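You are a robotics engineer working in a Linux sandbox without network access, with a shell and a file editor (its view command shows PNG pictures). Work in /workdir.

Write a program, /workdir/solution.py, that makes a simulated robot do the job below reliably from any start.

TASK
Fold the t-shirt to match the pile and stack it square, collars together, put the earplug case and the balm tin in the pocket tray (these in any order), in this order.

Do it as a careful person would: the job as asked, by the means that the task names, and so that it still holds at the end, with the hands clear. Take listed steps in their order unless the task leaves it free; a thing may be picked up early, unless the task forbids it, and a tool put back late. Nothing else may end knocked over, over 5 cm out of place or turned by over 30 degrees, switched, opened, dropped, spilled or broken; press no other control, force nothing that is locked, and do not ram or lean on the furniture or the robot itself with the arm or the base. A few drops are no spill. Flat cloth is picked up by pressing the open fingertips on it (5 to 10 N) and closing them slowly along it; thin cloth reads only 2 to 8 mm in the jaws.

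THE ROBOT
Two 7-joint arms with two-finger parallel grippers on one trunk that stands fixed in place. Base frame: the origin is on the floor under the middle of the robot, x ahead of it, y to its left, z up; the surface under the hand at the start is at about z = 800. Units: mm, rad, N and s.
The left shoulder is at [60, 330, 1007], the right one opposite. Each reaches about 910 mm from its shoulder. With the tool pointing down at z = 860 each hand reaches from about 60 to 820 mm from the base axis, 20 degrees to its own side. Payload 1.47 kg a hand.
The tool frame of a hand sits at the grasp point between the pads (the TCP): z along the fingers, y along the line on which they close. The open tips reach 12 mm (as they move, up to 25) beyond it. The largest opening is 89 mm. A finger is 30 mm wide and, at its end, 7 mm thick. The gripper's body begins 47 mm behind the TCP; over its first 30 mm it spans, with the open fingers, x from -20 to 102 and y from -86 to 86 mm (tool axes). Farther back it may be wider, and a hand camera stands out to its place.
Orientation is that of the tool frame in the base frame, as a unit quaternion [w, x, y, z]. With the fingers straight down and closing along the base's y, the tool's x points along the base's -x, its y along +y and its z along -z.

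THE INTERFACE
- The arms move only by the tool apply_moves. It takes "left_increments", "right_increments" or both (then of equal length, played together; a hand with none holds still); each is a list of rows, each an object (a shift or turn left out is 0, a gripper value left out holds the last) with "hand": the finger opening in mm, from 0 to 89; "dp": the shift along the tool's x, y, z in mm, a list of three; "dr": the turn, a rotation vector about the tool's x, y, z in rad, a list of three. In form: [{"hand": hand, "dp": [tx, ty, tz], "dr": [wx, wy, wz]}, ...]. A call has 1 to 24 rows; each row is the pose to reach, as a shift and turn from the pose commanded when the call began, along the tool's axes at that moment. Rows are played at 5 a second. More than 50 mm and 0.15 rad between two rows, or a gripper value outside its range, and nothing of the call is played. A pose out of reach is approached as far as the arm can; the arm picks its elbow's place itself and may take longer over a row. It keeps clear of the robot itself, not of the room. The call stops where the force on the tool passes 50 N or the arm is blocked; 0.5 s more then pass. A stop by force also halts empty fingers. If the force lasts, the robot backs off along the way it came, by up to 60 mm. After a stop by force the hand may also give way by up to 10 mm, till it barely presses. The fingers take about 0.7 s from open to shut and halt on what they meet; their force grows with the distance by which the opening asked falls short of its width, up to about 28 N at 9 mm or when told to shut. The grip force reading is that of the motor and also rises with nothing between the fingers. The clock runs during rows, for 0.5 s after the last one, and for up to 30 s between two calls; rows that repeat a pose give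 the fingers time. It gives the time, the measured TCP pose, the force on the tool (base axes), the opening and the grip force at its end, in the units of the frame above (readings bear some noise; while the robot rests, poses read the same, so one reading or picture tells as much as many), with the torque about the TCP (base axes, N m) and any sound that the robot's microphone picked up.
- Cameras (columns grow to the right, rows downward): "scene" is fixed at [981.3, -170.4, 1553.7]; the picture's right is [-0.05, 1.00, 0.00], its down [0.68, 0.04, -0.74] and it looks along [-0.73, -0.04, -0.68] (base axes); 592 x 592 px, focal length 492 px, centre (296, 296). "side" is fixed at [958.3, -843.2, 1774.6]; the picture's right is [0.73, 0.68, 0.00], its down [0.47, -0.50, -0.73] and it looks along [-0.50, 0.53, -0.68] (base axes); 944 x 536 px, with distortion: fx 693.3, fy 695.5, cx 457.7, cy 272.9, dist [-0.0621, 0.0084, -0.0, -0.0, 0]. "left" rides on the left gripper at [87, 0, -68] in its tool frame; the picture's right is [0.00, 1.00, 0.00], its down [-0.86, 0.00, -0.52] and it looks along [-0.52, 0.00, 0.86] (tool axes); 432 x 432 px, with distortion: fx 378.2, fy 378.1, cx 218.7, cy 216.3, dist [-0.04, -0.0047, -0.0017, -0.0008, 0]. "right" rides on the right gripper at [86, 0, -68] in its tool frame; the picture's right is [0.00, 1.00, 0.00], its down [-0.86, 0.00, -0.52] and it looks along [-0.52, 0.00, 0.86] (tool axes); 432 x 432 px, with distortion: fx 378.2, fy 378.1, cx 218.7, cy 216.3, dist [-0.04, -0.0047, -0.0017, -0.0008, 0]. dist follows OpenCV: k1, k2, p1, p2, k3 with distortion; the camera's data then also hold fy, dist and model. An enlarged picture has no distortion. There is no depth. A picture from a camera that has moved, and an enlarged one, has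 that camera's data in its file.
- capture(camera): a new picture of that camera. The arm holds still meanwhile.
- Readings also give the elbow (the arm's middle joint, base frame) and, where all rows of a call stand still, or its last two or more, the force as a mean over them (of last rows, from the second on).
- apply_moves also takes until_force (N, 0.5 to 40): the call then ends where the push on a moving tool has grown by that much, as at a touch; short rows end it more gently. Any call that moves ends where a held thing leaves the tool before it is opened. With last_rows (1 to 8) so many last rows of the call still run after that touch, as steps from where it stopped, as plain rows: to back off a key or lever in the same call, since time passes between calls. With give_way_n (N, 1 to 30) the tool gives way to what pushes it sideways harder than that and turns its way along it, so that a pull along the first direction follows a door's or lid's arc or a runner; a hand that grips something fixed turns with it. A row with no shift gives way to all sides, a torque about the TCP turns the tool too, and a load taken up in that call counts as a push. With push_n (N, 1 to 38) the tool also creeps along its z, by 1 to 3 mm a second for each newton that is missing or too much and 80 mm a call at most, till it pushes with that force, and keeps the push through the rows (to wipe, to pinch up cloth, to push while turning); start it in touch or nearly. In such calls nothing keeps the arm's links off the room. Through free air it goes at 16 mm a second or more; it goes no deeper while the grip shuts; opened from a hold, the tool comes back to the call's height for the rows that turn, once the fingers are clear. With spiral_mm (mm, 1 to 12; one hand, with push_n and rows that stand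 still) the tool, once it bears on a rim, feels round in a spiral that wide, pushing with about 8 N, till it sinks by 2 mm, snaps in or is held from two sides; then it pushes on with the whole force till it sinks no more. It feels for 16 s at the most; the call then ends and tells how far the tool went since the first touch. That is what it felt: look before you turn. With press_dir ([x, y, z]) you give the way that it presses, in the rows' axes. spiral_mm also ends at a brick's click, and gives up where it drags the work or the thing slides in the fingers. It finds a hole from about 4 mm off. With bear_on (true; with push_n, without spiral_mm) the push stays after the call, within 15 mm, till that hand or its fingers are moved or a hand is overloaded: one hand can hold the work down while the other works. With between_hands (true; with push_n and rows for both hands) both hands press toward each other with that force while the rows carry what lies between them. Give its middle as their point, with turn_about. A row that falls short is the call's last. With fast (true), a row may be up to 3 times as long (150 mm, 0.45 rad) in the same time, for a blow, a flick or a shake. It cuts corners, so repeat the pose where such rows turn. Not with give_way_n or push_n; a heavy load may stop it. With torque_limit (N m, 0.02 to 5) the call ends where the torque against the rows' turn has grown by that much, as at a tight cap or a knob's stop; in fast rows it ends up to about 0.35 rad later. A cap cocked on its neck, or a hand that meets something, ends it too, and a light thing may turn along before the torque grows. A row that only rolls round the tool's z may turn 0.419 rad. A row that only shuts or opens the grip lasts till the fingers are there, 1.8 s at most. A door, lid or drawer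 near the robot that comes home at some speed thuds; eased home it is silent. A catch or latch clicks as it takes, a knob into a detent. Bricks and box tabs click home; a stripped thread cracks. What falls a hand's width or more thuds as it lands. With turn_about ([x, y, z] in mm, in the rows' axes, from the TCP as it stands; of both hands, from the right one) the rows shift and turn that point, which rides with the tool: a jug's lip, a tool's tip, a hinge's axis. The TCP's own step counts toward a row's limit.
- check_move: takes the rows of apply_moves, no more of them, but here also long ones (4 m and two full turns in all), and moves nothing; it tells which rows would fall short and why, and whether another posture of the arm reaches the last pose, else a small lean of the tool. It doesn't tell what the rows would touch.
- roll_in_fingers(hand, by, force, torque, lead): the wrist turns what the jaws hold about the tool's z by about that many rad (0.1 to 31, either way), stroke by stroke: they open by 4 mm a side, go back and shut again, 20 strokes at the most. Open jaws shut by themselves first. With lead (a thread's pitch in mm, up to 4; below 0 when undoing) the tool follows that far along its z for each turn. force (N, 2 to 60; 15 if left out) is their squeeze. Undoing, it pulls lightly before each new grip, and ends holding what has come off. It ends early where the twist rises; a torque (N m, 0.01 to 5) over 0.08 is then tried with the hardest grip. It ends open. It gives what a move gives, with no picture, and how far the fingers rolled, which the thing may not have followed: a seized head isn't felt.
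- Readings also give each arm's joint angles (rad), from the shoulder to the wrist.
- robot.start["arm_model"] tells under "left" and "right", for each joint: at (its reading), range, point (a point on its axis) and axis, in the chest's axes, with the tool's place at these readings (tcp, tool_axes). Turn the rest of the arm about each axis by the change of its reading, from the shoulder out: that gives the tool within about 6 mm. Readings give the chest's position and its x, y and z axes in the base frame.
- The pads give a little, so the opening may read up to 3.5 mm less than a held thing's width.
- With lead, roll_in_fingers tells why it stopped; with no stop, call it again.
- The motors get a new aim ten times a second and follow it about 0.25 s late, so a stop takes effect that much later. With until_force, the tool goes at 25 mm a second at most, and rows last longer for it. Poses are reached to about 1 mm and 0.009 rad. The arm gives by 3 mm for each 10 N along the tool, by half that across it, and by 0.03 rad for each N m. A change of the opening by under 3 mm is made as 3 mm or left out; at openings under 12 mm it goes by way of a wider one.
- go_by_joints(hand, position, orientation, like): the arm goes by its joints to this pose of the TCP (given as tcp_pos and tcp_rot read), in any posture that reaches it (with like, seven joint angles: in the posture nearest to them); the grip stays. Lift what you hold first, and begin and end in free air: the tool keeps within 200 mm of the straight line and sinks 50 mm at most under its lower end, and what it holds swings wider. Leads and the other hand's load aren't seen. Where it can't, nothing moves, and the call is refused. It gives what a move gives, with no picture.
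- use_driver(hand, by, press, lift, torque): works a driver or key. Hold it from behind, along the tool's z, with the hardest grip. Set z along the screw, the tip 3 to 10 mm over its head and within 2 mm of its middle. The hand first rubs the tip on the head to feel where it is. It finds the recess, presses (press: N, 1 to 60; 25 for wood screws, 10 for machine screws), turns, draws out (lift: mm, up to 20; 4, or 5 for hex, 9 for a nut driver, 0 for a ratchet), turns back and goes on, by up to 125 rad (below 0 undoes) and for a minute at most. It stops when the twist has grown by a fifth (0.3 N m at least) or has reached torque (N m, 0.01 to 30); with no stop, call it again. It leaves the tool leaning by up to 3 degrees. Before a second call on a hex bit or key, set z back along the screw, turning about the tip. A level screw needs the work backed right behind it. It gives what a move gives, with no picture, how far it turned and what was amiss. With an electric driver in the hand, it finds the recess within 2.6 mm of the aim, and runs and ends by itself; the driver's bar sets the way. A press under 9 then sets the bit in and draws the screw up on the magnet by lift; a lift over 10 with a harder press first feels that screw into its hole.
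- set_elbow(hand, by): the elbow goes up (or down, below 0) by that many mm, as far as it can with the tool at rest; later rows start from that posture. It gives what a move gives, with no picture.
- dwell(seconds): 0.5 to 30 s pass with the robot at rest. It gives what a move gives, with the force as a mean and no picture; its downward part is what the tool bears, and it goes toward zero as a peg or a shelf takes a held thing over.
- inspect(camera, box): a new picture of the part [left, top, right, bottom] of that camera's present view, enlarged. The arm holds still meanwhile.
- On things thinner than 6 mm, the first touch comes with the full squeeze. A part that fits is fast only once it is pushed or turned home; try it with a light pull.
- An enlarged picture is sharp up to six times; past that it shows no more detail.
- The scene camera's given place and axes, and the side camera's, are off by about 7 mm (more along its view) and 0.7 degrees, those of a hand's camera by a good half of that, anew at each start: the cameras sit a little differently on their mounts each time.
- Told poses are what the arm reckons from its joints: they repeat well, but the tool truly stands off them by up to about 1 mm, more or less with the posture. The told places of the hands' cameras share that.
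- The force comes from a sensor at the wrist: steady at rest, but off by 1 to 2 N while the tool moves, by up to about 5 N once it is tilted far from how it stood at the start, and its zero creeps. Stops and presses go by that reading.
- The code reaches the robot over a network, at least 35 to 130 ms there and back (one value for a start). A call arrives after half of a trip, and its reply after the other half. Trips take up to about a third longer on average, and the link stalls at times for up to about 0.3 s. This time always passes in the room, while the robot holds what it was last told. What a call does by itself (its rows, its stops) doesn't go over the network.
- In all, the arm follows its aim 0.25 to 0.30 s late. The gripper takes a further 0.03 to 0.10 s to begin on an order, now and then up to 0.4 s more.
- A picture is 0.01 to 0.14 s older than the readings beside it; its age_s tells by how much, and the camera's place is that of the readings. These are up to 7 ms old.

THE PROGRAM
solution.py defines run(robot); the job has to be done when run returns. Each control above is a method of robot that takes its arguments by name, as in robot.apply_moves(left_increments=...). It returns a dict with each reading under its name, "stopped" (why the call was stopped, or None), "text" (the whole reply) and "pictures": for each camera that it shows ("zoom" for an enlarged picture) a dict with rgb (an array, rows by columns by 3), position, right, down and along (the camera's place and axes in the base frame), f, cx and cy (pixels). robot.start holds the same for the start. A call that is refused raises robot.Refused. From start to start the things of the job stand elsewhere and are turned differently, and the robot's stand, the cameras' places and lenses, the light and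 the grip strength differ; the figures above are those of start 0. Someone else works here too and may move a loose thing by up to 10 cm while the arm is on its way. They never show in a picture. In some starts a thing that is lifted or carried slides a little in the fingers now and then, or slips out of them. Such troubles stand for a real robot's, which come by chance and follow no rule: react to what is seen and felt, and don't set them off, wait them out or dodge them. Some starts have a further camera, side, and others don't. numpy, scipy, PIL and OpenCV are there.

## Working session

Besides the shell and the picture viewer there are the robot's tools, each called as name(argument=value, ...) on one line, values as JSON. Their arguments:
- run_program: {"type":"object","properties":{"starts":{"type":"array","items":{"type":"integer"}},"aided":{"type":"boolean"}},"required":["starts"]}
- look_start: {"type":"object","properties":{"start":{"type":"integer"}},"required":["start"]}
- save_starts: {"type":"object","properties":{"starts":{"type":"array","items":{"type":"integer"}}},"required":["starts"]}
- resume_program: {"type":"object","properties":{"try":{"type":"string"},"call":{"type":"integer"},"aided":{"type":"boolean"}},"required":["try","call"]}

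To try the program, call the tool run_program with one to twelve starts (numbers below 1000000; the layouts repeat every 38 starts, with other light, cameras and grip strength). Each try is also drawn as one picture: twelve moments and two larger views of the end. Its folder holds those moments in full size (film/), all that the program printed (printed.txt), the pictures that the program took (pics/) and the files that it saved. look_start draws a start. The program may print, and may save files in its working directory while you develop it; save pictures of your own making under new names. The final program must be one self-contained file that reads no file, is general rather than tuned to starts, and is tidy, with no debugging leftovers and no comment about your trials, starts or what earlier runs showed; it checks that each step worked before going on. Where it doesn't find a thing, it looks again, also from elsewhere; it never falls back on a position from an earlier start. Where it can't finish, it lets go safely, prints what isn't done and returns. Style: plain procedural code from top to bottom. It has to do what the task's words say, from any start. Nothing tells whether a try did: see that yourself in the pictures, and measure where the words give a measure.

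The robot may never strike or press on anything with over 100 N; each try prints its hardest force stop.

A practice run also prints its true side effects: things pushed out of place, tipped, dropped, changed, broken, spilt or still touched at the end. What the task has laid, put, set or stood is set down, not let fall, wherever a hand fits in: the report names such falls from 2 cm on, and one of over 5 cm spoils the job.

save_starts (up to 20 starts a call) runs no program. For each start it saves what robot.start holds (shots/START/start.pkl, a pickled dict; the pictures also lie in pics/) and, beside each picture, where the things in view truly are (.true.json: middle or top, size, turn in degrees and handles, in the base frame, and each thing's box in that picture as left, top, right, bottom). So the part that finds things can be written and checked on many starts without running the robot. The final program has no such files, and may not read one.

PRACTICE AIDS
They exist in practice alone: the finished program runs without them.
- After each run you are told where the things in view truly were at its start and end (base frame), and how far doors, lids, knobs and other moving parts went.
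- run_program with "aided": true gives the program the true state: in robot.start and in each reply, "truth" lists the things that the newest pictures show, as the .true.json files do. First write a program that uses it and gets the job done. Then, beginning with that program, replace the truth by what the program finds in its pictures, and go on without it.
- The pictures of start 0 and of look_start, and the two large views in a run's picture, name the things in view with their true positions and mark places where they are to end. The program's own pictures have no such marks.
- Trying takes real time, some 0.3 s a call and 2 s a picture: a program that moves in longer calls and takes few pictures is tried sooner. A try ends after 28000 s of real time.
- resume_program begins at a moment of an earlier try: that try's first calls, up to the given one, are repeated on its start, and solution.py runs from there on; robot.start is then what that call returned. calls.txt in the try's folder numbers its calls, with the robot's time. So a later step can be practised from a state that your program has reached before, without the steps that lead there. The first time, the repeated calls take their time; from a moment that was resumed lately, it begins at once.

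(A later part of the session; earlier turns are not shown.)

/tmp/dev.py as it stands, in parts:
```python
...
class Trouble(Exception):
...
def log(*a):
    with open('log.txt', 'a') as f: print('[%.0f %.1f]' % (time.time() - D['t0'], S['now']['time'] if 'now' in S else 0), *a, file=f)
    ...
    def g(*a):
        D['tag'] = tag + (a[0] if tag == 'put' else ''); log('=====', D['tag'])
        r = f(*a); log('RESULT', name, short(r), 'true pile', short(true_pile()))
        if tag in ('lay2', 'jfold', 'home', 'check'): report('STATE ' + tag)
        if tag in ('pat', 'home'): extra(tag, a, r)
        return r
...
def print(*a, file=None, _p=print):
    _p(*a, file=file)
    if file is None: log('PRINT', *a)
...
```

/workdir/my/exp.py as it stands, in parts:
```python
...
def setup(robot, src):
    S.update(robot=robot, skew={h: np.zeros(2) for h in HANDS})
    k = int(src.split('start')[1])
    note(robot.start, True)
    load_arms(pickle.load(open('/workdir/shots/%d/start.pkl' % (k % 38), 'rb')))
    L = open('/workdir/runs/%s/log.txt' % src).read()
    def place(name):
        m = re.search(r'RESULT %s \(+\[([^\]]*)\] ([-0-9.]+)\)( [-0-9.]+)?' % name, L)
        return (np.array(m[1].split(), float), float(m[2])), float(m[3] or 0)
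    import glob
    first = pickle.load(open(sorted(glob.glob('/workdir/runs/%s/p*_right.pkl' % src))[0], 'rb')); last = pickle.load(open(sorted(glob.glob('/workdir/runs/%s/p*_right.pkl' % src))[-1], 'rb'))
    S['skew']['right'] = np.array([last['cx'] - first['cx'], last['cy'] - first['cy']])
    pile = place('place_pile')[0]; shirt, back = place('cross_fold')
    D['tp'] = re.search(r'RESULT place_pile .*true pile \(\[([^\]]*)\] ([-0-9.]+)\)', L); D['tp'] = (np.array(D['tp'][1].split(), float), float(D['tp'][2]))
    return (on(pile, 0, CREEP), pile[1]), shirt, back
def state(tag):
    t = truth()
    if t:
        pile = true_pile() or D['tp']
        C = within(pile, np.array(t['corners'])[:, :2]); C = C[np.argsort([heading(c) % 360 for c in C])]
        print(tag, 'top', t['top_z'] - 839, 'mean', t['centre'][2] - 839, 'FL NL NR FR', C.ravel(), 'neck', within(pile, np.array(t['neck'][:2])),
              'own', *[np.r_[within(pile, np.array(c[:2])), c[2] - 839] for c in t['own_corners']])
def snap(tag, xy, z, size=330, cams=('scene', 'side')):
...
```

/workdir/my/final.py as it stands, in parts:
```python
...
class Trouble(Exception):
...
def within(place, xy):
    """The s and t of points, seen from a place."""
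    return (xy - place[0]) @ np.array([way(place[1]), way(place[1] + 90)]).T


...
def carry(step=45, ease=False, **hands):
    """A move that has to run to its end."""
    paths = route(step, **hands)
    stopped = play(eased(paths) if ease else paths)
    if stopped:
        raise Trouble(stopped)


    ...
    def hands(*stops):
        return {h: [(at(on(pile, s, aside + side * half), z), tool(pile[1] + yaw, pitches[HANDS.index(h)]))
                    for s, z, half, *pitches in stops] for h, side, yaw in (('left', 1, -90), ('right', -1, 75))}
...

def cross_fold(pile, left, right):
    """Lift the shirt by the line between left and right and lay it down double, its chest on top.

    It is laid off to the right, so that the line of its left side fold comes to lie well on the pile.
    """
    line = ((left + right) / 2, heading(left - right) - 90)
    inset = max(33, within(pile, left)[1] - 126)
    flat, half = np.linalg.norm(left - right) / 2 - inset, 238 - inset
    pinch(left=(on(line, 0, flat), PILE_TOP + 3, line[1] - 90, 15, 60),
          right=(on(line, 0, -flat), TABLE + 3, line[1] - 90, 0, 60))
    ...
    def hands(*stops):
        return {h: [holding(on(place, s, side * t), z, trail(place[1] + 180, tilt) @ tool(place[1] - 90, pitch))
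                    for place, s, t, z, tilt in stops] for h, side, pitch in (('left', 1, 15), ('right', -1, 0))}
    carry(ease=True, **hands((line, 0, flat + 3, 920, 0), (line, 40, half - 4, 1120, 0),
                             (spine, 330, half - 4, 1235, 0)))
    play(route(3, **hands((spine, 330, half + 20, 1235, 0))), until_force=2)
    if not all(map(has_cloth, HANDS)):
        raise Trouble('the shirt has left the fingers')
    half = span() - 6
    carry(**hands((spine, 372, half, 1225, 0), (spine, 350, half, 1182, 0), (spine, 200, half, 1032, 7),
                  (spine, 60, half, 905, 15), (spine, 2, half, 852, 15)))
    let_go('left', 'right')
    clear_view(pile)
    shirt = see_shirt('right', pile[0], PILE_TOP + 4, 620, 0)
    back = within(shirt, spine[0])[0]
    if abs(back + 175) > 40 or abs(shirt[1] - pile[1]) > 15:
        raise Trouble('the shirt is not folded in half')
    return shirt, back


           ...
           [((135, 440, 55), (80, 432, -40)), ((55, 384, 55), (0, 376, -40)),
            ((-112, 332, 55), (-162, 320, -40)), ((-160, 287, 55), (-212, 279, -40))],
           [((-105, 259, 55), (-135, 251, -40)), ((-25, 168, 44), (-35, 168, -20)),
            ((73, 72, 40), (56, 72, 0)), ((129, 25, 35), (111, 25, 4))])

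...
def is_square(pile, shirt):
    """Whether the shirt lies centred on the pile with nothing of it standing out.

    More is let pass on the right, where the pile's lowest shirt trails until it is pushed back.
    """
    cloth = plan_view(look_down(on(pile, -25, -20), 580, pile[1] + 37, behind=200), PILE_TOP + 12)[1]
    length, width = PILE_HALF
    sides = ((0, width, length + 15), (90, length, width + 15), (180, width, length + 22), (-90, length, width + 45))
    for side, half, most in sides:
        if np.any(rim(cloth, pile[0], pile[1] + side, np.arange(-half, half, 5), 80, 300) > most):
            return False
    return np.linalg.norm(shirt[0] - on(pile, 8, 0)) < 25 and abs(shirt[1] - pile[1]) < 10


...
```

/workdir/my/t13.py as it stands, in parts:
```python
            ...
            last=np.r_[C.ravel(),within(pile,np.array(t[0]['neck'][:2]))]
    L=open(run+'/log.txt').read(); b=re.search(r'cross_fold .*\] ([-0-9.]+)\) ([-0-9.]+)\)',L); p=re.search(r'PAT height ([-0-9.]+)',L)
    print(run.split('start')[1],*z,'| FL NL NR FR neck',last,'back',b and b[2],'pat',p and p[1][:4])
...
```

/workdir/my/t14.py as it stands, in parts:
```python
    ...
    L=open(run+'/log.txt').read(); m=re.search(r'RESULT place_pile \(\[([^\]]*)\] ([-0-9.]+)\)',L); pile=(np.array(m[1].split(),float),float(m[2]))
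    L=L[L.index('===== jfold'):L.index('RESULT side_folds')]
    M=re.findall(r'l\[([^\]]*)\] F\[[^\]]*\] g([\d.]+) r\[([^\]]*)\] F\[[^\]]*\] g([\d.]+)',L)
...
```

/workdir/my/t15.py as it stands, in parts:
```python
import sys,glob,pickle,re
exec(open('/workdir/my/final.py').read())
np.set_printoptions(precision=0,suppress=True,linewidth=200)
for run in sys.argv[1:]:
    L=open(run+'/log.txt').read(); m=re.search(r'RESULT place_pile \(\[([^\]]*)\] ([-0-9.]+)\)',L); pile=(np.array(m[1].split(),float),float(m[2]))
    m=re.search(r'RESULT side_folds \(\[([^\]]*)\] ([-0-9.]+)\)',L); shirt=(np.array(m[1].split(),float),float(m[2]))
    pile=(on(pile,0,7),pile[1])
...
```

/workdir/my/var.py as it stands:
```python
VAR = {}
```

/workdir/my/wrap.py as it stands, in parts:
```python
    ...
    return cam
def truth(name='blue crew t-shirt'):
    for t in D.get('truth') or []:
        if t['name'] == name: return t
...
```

View /workdir/my/v.png

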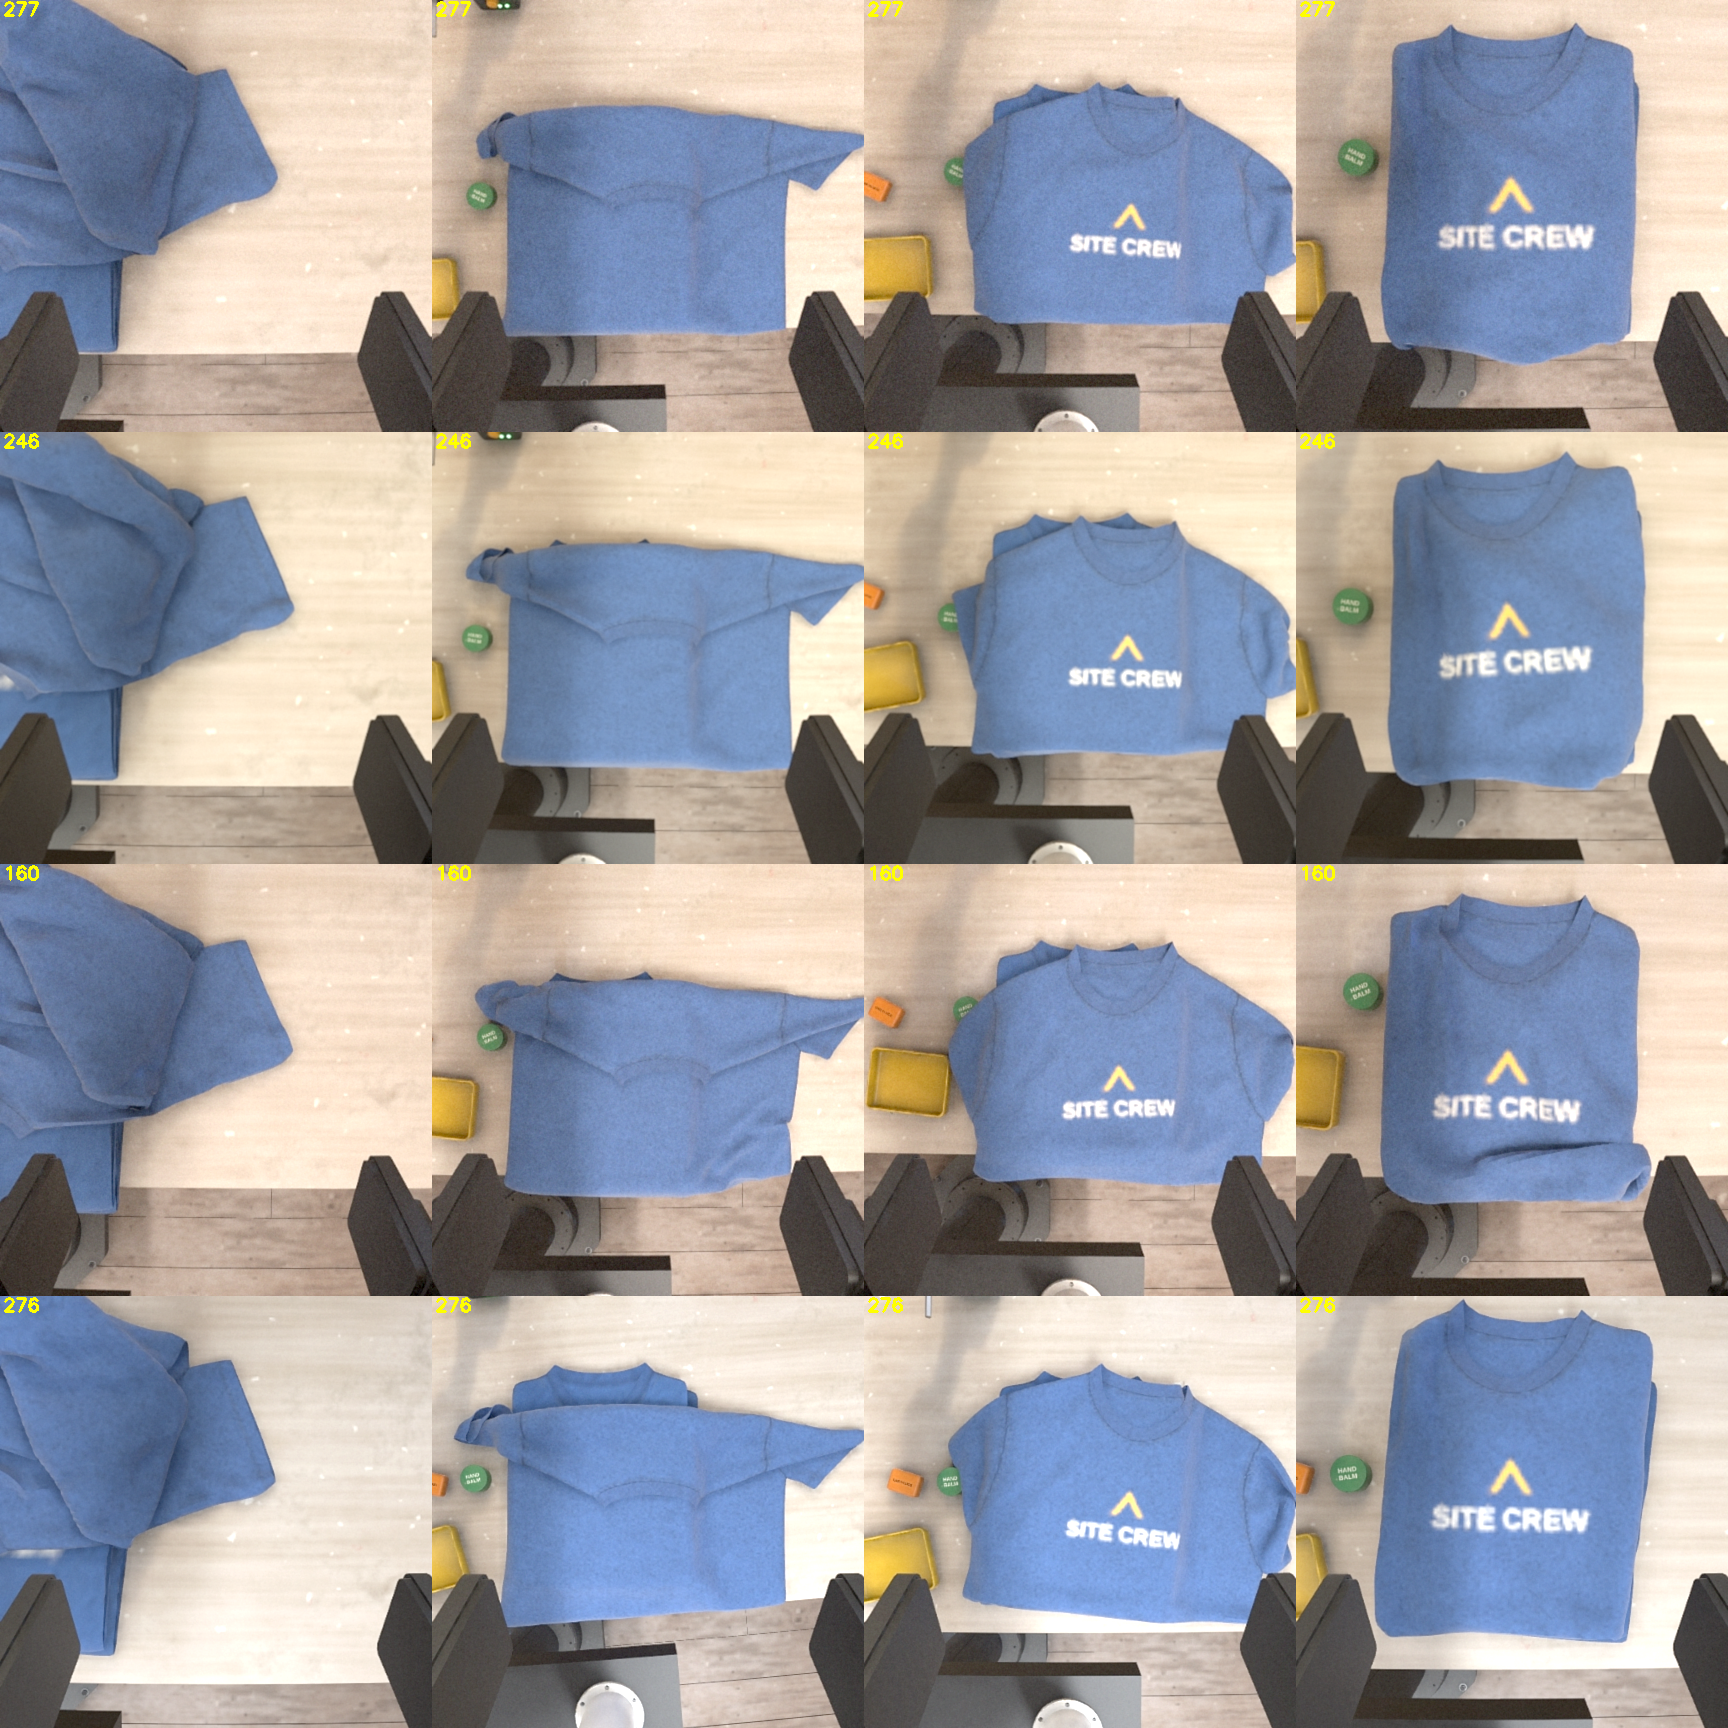

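```bash
cd /workdir; cat > my/t16.py <<'E'
import sys,glob,pickle,re
exec(open('/workdir/my/final.py').read())
np.set_printoptions(precision=0,suppress=True,linewidth=200)
rows=[]
for run in sys.argv[1:]:
    L=open(run+'/log.txt').read(); m=re.search(r'RESULT place_pile \(\[([^\]]*)\] ([-0-9.]+)\)',L); pile=(np.array(m[1].split(),float),float(m[2]))
    b=re.search(r'cross_fold .*\] ([-0-9.]+)\) ([-0-9.]+)\)',L)
    def own(tag):
        t=[x for x in pickle.load(open(sorted(glob.glob(run+'/p*_%s_right.pkl'%tag))[0],'rb'))['truth'] if x['name']=='blue crew t-shirt']
        return np.array([np.r_[within(pile,np.array(c[:2])),c[2]-800] for c in t[0]['own_corners']]) if t else np.zeros((4,3))
    o,f=own('lay2'),own('flat')
    J=L[L.index('===== jfold'):L.index('RESULT side_folds')]
    M=[x for x in re.findall(r'g([\d.]+) r\[[^\]]*\] F\[[^\]]*\] g([\d.]+)',J) if float(x[0])<15 and float(x[1])<15]
    rows.append((f[0,2]+f[1,2],run.split('start')[1],'flat hem z',f[:2,2],'| lay2 hem',o[0],o[1],'sleeves',o[2],o[3],'back',b[2],'far gap',M[-2][1]))
for r in sorted(rows,key=lambda r:r[0]): print(*r[1:])
E
python3 my/t16.py runs/021_* runs/022_* runs/023_* runs/027_*; grep -A22 '===== lay2' runs/027_start277/log.txt | cut -c1-150
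```

```text
200 flat hem z [-133. -190.] | lay2 hem [ 53. 140.  38.] [  57. -254.    2.] sleeves [  -4. -310.    1.] [ 29. 187.   1.] back -167.7 far gap 7.2
203 flat hem z [-128. -185.] | lay2 hem [ 72. 145.  39.] [  53. -262.    2.] sleeves [ -28. -309.    1.] [ 55. 146.  11.] back -165.4 far gap 6.0
276 flat hem z [-119. -193.] | lay2 hem [ 85. 160.   2.] [  89. -261.    2.] sleeves [ -40. -305.    1.] [ 68. 190.   1.] back -176.7 far gap 6.5
236 flat hem z [-137. -172.] | lay2 hem [ 78. 133.   3.] [  23. -212.    1.] sleeves [ -56. -290.    1.] [ 59. 194.  24.] back -164.0 far gap 6.5
274 flat hem z [-124. -179.] | lay2 hem [ 83. 115.  41.] [  67. -271.    4.] sleeves [ -48. -319.    1.] [ -6. 155.  25.] back -154.5 far gap 6.5
160 flat hem z [-127. -175.] | lay2 hem [103.  78.  49.] [   7. -273.   13.] sleeves [ -12. -327.    1.] [ 18. 185.  11.] back -172.7 far gap 8.0
288 flat hem z [-126. -172.] | lay2 hem [102. 112.  51.] [  49. -258.    2.] sleeves [ -34. -321.    1.] [ 31. 218.  29.] back -157.9 far gap 7.3
182 flat hem z [-134. -163.] | lay2 hem [ 31. 161.  15.] [   7. -242.    2.] sleeves [  20. -312.    1.] [ 44. 173.   9.] back -192.8 far gap 6.0
194 flat hem z [-122. -175.] | lay2 hem [ 50. 152.  24.] [  59. -257.    2.] sleeves [   2. -307.    1.] [ 32. 180.   2.] back -168.1 far gap 6.9
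212 flat hem z [-119. -176.] | lay2 hem [ 90. 148.   9.] [  65. -286.    2.] sleeves [   4. -314.    1.] [ 54. 182.   7.] back -167.3 far gap 6.5
195 flat hem z [-133. -161.] | lay2 hem [ 60. 118.  40.] [  76. -250.    2.] sleeves [ -46. -317.    1.] [ 54. 141.   1.] back -161.7 far gap 6.0
232 flat hem z [-130. -162.] | lay2 hem [ 86. 138.  16.] [  40. -232.    7.] sleeves [ -46. -315.    1.] [ 11. 192.   9.] back -170.1 far gap 6.9
241 flat hem z [-128. -164.] | lay2 hem [ 93. 146.   2.] [  73. -265.   10.] sleeves [ -55. -322.    1.] [ 11. 182.  12.] back -163.6 far gap 6.8
239 flat hem z [-122. -164.] | lay2 hem [ 90. 148.   8.] [  42. -255.    2.] sleeves [ -29. -329.    1.] [ 71. 202.  19.] back -169.8 far gap 6.4
163 flat hem z [-129. -155.] | lay2 hem [ 79. 150.   2.] [  58. -214.    3.] sleeves [ -35. -294.    1.] [ 70. 202.  19.] back -159.9 far gap 6.0
281 flat hem z [-135. -149.] | lay2 hem [ 95. 146.   2.] [  73. -256.    1.] sleeves [ -39. -343.    2.] [ 44. 190.   9.] back -174.2 far gap 6.0
161 flat hem z [-129. -148.] | lay2 hem [ 65. 128.  41.] [  75. -260.    2.] sleeves [ -12. -293.    1.] [  5. 199.   1.] back -169.1 far gap 6.8
265 flat hem z [-125. -144.] | lay2 hem [ 64. 144.  29.] [  50. -230.    2.] sleeves [ -26. -306.    1.] [ 41. 186.  13.] back -164.6 far gap 6.0
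303 flat hem z [-120. -149.] | lay2 hem [ 92. 146.  29.] [  81. -257.    2.] sleeves [ -35. -300.    8.] [ 34. 168.   3.] back -170.4 far gap 5.9
247 flat hem z [-117. -148.] | lay2 hem [ 50. 154.  39.] [  27. -257.    1.] sleeves [ -16. -321.    1.] [  2. 185.   1.] back -169.1 far gap 6.7
285 flat hem z [-116. -147.] | lay2 hem [ 69. 115.  41.] [  60. -239.    2.] sleeves [ -55. -318.    1.] [ 44. 193.   1.] back -168.7 far gap 6.1
158 flat hem z [-115. -146.] | lay2 hem [ 72. 119.  41.] [  56. -254.    2.] sleeves [ -63. -311.    1.] [ 68. 144.   9.] back -171.9 far gap 5.2
237 flat hem z [-125. -135.] | lay2 hem [ 58. 138.  56.] [  77. -240.    2.] sleeves [  -7. -294.    1.] [ 14. 177.   1.] back -164.5 far gap 6.3
269 flat hem z [-110. -144.] | lay2 hem [ 82. 172.  12.] [  53. -248.    1.] sleeves [ -68. -321.    1.] [ 78. 170.   2.] back -170.2 far gap 5.9
258 flat hem z [-121. -130.] | lay2 hem [ 98. 118.  41.] [  60. -275.    2.] sleeves [ -22. -308.    4.] [ 29. 199.   4.] back -162.4 far gap 6.4
242 flat hem z [-122. -128.] | lay2 hem [ 50. 115.  41.] [  49. -256.    1.] sleeves [ -20. -290.    1.] [ -8. 186.   1.] back -164.2 far gap 6.1
246 flat hem z [-115. -135.] | lay2 hem [ 44. 147.  21.] [  40. -251.    1.] sleeves [ -55. -312.    1.] [ 57. 165.   2.] back -164.7 far gap 5.3
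272 flat hem z [-122. -128.] | lay2 hem [ 61. 103.  41.] [  56. -254.    2.] sleeves [ -17. -314.    1.] [ 14. 174.   1.] back -167.5 far gap 6.1
277 flat hem z [-102. -148.] | lay2 hem [ 56. 125.  41.] [  45. -248.    2.] sleeves [ -41. -300.    1.] [ 69. 163.   4.] back -171.0 far gap 4.8
228 flat hem z [-131. -118.] | lay2 hem [101. 143.   5.] [  80. -272.    2.] sleeves [  -4. -300.    1.] [ 31. 190.   1.] back -165.4 far gap 6.8
208 flat hem z [-104. -139.] | lay2 hem [ 34. 119.  40.] [  47. -244.    1.] sleeves [ -28. -286.    1.] [ 50. 161.  15.] back -169.6 far gap 5.2
155 flat hem z [-118. -123.] | lay2 hem [ 66. 136.  40.] [  48. -271.    1.] sleeves [ -39. -320.    1.] [  6. 191.   3.] back -167.9 far gap 5.3
176 flat hem z [-108. -133.] | lay2 hem [ 53. 143.  23.] [  20. -223.    2.] sleeves [  -7. -310.    1.] [ 66. 199.   4.] back -175.5 far gap 5.2
290 flat hem z [-122. -117.] | lay2 hem [ 91. 154.  21.] [  21. -235.    1.] sleeves [ -26. -311.    1.] [ 53. 176.  10.] back -164.4 far gap 6.3
191 flat hem z [-113. -117.] | lay2 hem [ 84. 127.  41.] [  65. -283.    4.] sleeves [ -25. -295.    1.] [ 55. 173.   5.] back -161.6 far gap 6.5
229 flat hem z [-114. -111.] | lay2 hem [ 87. 135.  42.] [  45. -253.    2.] sleeves [   0. -302.    1.] [ 49. 183.   4.] back -164.8 far gap 6.4
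166 flat hem z [-115. -109.] | lay2 hem [ 66. 146.  21.] [  61. -253.    2.] sleeves [ -25. -314.    1.] [ 41. 173.   1.] back -176.0 far gap 6.7
197 flat hem z [-88. -73.] | lay2 hem [ 45. 155.  20.] [  16. -250.    2.] sleeves [ -13. -342.    1.] [ 29. 186.   7.] back -185.0 far gap 6.8
221 flat hem z [-90.   2.] | lay2 hem [ 72. 112.  41.] [  12. -230.    1.] sleeves [ -67. -339.    2.] [ 53. 190.   1.] back -169.0 far gap 6.3
164 flat hem z [-88.   2.] | lay2 hem [ 96. 140.   2.] [  48. -253.    5.] sleeves [ -36. -317.    1.] [ 53. 204.   5.] back -165.5 far gap 4.9
217 flat hem z [-77.   2.] | lay2 hem [ 82. 145.  25.] [  24. -233.    2.] sleeves [ -42. -299.    1.] [ 57. 200.   4.] back -164.7 far gap 5.6
268 flat hem z [-73.   1.] | lay2 hem [ 52. 153.  14.] [  72. -262.    1.] sleeves [ -14. -301.    1.] [ 55. 173.   2.] back -167.4 far gap 6.4
293 flat hem z [-79.   8.] | lay2 hem [101. 138.   8.] [  49. -256.    2.] sleeves [   2. -316.    1.] [ 59. 174.   9.] back -169.8 far gap 6.1
179 flat hem z [-60.   1.] | lay2 hem [ 68. 132.  41.] [  33. -273.   10.] sleeves [   7. -313.    1.] [ 18. 195.   1.] back -184.6 far gap 6.6
192 flat hem z [-27.   2.] | lay2 hem [ 71. 112.  41.] [  60. -257.    2.] sleeves [ -60. -306.    1.] [ 63. 175.   8.] back -171.6 far gap 6.5
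213 flat hem z [2. 1.] | lay2 hem [ 47. 158.  45.] [  40. -234.    9.] sleeves [ -26. -323.    1.] [ 11. 199.   1.] back -174.5 far gap 5.2
154 flat hem z [ 2. 11.] | lay2 hem [ 79. 143.   2.] [  14. -225.    4.] sleeves [ -63. -334.    7.] [ 77. 169.  13.] back -176.6 far gap 6.4
152 flat hem z [14.  2.] | lay2 hem [ 72. 135.   8.] [  55. -258.    1.] sleeves [  13. -312.    5.] [ 39. 187.   1.] back -197.4 far gap 6.4
[1348 140.6] ===== lay2
[1351 143.1]     l[ 380.  301. 1121.] F[0. 0. 0.] g88.3 r[ 464. -733. 1080.] F[-0.  0. -0.] g88.3 
[1354 145.3]     l[ 491. -105. 1080.] F[0. 0. 0.] g88.3 r[ 464. -733. 1080.] F[-0.  0.  0.] g88.3 
[1358 148.0]     l[ 492. -238.  888.] F[0. 0. 0.] g59.5 r[ 483. -632.  846.] F[-0.  0.  0.] g59.5 
[1375 149.8]     l[ 492. -238.  866.] F[0. 0. 1.] g59.5 r[ 483. -632.  824.] F[-0.  0.  1.] g59.5 
[1386 150.6]     l[ 493. -238.  866.] F[0. 0. 4.] g59.5 r[ 483. -632.  824.] F[-1.  1.  5.] g60.2 
[1429 152.8]     l[ 492. -238.  869.] F[-1. -0.  5.] g2.9 r[ 484. -633.  827.] F[-0. -0.  7.] g5.1 
[1508 156.8]     l[ 655. -218. 1252.] F[2. 0. 0.] g2.9 r[ 653. -625. 1252.] F[-0.  0. -0.] g4.8 
[1538 159.0]     l[ 655. -201. 1252.] F[ 1. -1. -0.] g2.9 r[ 653. -641. 1253.] F[-0.  2. -1.] g4.8 stopped in row 9 (left hand): the force on the tool
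[1616 163.0]     l[ 320. -203.  871.] F[ 1. -1.  0.] g2.9 r[ 319. -632.  867.] F[ 0.  1. -0.] g4.8 
[1639 164.8]     l[ 303. -185.  959.] F[ 1.  0. -0.] g45.1 r[ 301. -632.  957.] F[-0.  0. -1.] g44.8 
[1643 168.2]     l[ 398.  161. 1085.] F[0. 0. 0.] g88.3 r[ 565. -458. 1147.] F[-0.  0.  0.] g44.8 
[1648 171.4]     l[ 398.  160. 1085.] F[1. 0. 0.] g88.3 r[ 477. -396. 1229.] F[-0.  0.  0.] g44.8 
[1650 173.4]     l[ 398.  160. 1085.] F[0. 0. 0.] g88.3 r[ 432. -356. 1317.] F[-1.  0. -0.] g89.0 
[1652 173.4] RESULT cross_fold (([ 493. -432.] -3.8) -171.0) true pile None
[1652 173.4] ===== jfold
[1654 175.4]     l[ 398.  160. 1085.] F[1. 0. 0.] g88.3 r[ 584. -411. 1079.] F[-1.  0. -0.] g89.0 
[1659 179.0]     l[ 356. -129. 1080.] F[ 0. -0.  0.] g88.3 r[ 585. -412. 1080.] F[-0.  0.  0.] g89.0 
[1666 181.6]     l[ 354. -269.  888.] F[0. 0. 0.] g65.6 r[ 604. -311.  882.] F[-0.  0.  0.] g80.0 
[1677 182.6]     l[ 354. -269.  866.] F[0. 0. 1.] g65.6 r[ 604. -311.  860.] F[-0. -0.  1.] g80.0 
[1691 183.3]     l[ 354. -269.  865.] F[0. 0. 3.] g65.6 r[ 604. -311.  859.] F[-1.  0.  4.] g80.3 
[1753 185.7]     l[ 354. -269.  869.] F[0. 1. 5.] g4.8 r[ 605. -312.  867.] F[ 0. -1.  6.] g6.7 
[1883 191.3]     l[ 370. -137. 1363.] F[2. 1. 0.] g4.5 r[ 615. -228. 1350.] F[-1. -0. -1.] g6.1 
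```

```bash
cd /workdir; python3 - <<'E'
src=open('my/final.py').read()
def rep(a,b):
    global src
    assert src.count(a)==1,a
    src=src.replace(a,b)
rep("""    carry(**hands((spine, 372, half, 1225, 0), (spine, 350, half, 1182, 0), (spine, 200, half, 1032, 7),
                  (spine, 60, half, 905, 15), (spine, 2, half, 852, 15)))
""","""    carry(**hands(*[(spine, s, half, z, tilt) for s, z, tilt in LAYING]))
""")
rep("""def cross_fold(pile, left, right):
""","""# The hands' way in the cross fold, which sets hem and collar down and then trails them: s from the fold, z, tilt.
LAYING = ((372, 1225, 0), (372, 1137, 0), (350, 1105, 0), (262, 1090, 4), (200, 1040, 7), (60, 905, 15), (2, 852, 15))


def cross_fold(pile, left, right):
""")
rep("((-112, 332, 55), (-162, 320, -40))","((-118, 333, 55), (-162, 320, -40))")
rep("((73, 72, 40), (56, 72, 0)), ((129, 25, 35), (111, 25, 4))","((70, 72, 40), (56, 72, 0)), ((125, 25, 35), (111, 25, 4))")
rep("(90, length, width + 15)","(90, length, width + 20)")
rep("(180, width, length + 22)","(180, width, length + 20)")
open('my/final.py','w').write(src)
open('my/var.py','w').write('''_a = "LAYING = ((372, 1225, 0), (372, 1140, 0), (284, 1112, 3), (200, 1040, 7), (60, 905, 15), (2, 852, 15))"
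VAR = {322: _a, 309: _a, 325: _a, 316: _a}
''')
E
cat my/final.py my/wrap.py my/var.py > /tmp/dev.py; python3 my/mock2.py /tmp/dev.py 2 8 10 27 2>&1 | grep -v '^All' | cut -c1-170; cp /tmp/dev.py solution.py
```

```text
2 (687, -40) t=272 ['[4 215.2] PRINT shove [ 38. 217.] -14', '[5 230.8] PRINT shove [0. 0.] 0', '[5 272.2] PRINT All done.'] 
   ('jfold', 'arms') 30 j7-fore2 at [ 349. -243.  920.] [ 589. -232.  914.] q [-0.5, 0.4, 0.8, 1.8, -0.3, 1.1, 0.2] 
   ('home', 'drill right') 26 at [ 543. -119.  907.]  
8 (837, -190) t=273 ['[4 214.0] PRINT shove [-36. 247.] -0', '[5 229.6] PRINT shove [ 0. -0.] 3', '[5 273.0] PRINT All done.']  
10 (737, -190) t=284 ['[5 226.0] PRINT shove [-15. 259.] -0', '[5 242.0] PRINT shove [0. 0.] -0', '[5 283.8] PRINT All done.'] 
   ('jfold', 'drill right') 40 at [ 599. -259.  907.]  
27 (687, 10) t=271 ['[5 215.2] PRINT shove [ 27. 199.] 0', '[5 230.4] PRINT shove [0. 0.] -0', '[5 270.8] PRINT All done.'] 
   ('jfold', 'arms') 34 j7-fore2 at [ 349. -228.  920.] [ 589. -217.  914.] q [-0.5, 0.4, 0.8, 1.8, -0.3, 1.1, 0.3] 
   ('home', 'drill right') 34 at [578. -99. 817.]  
```

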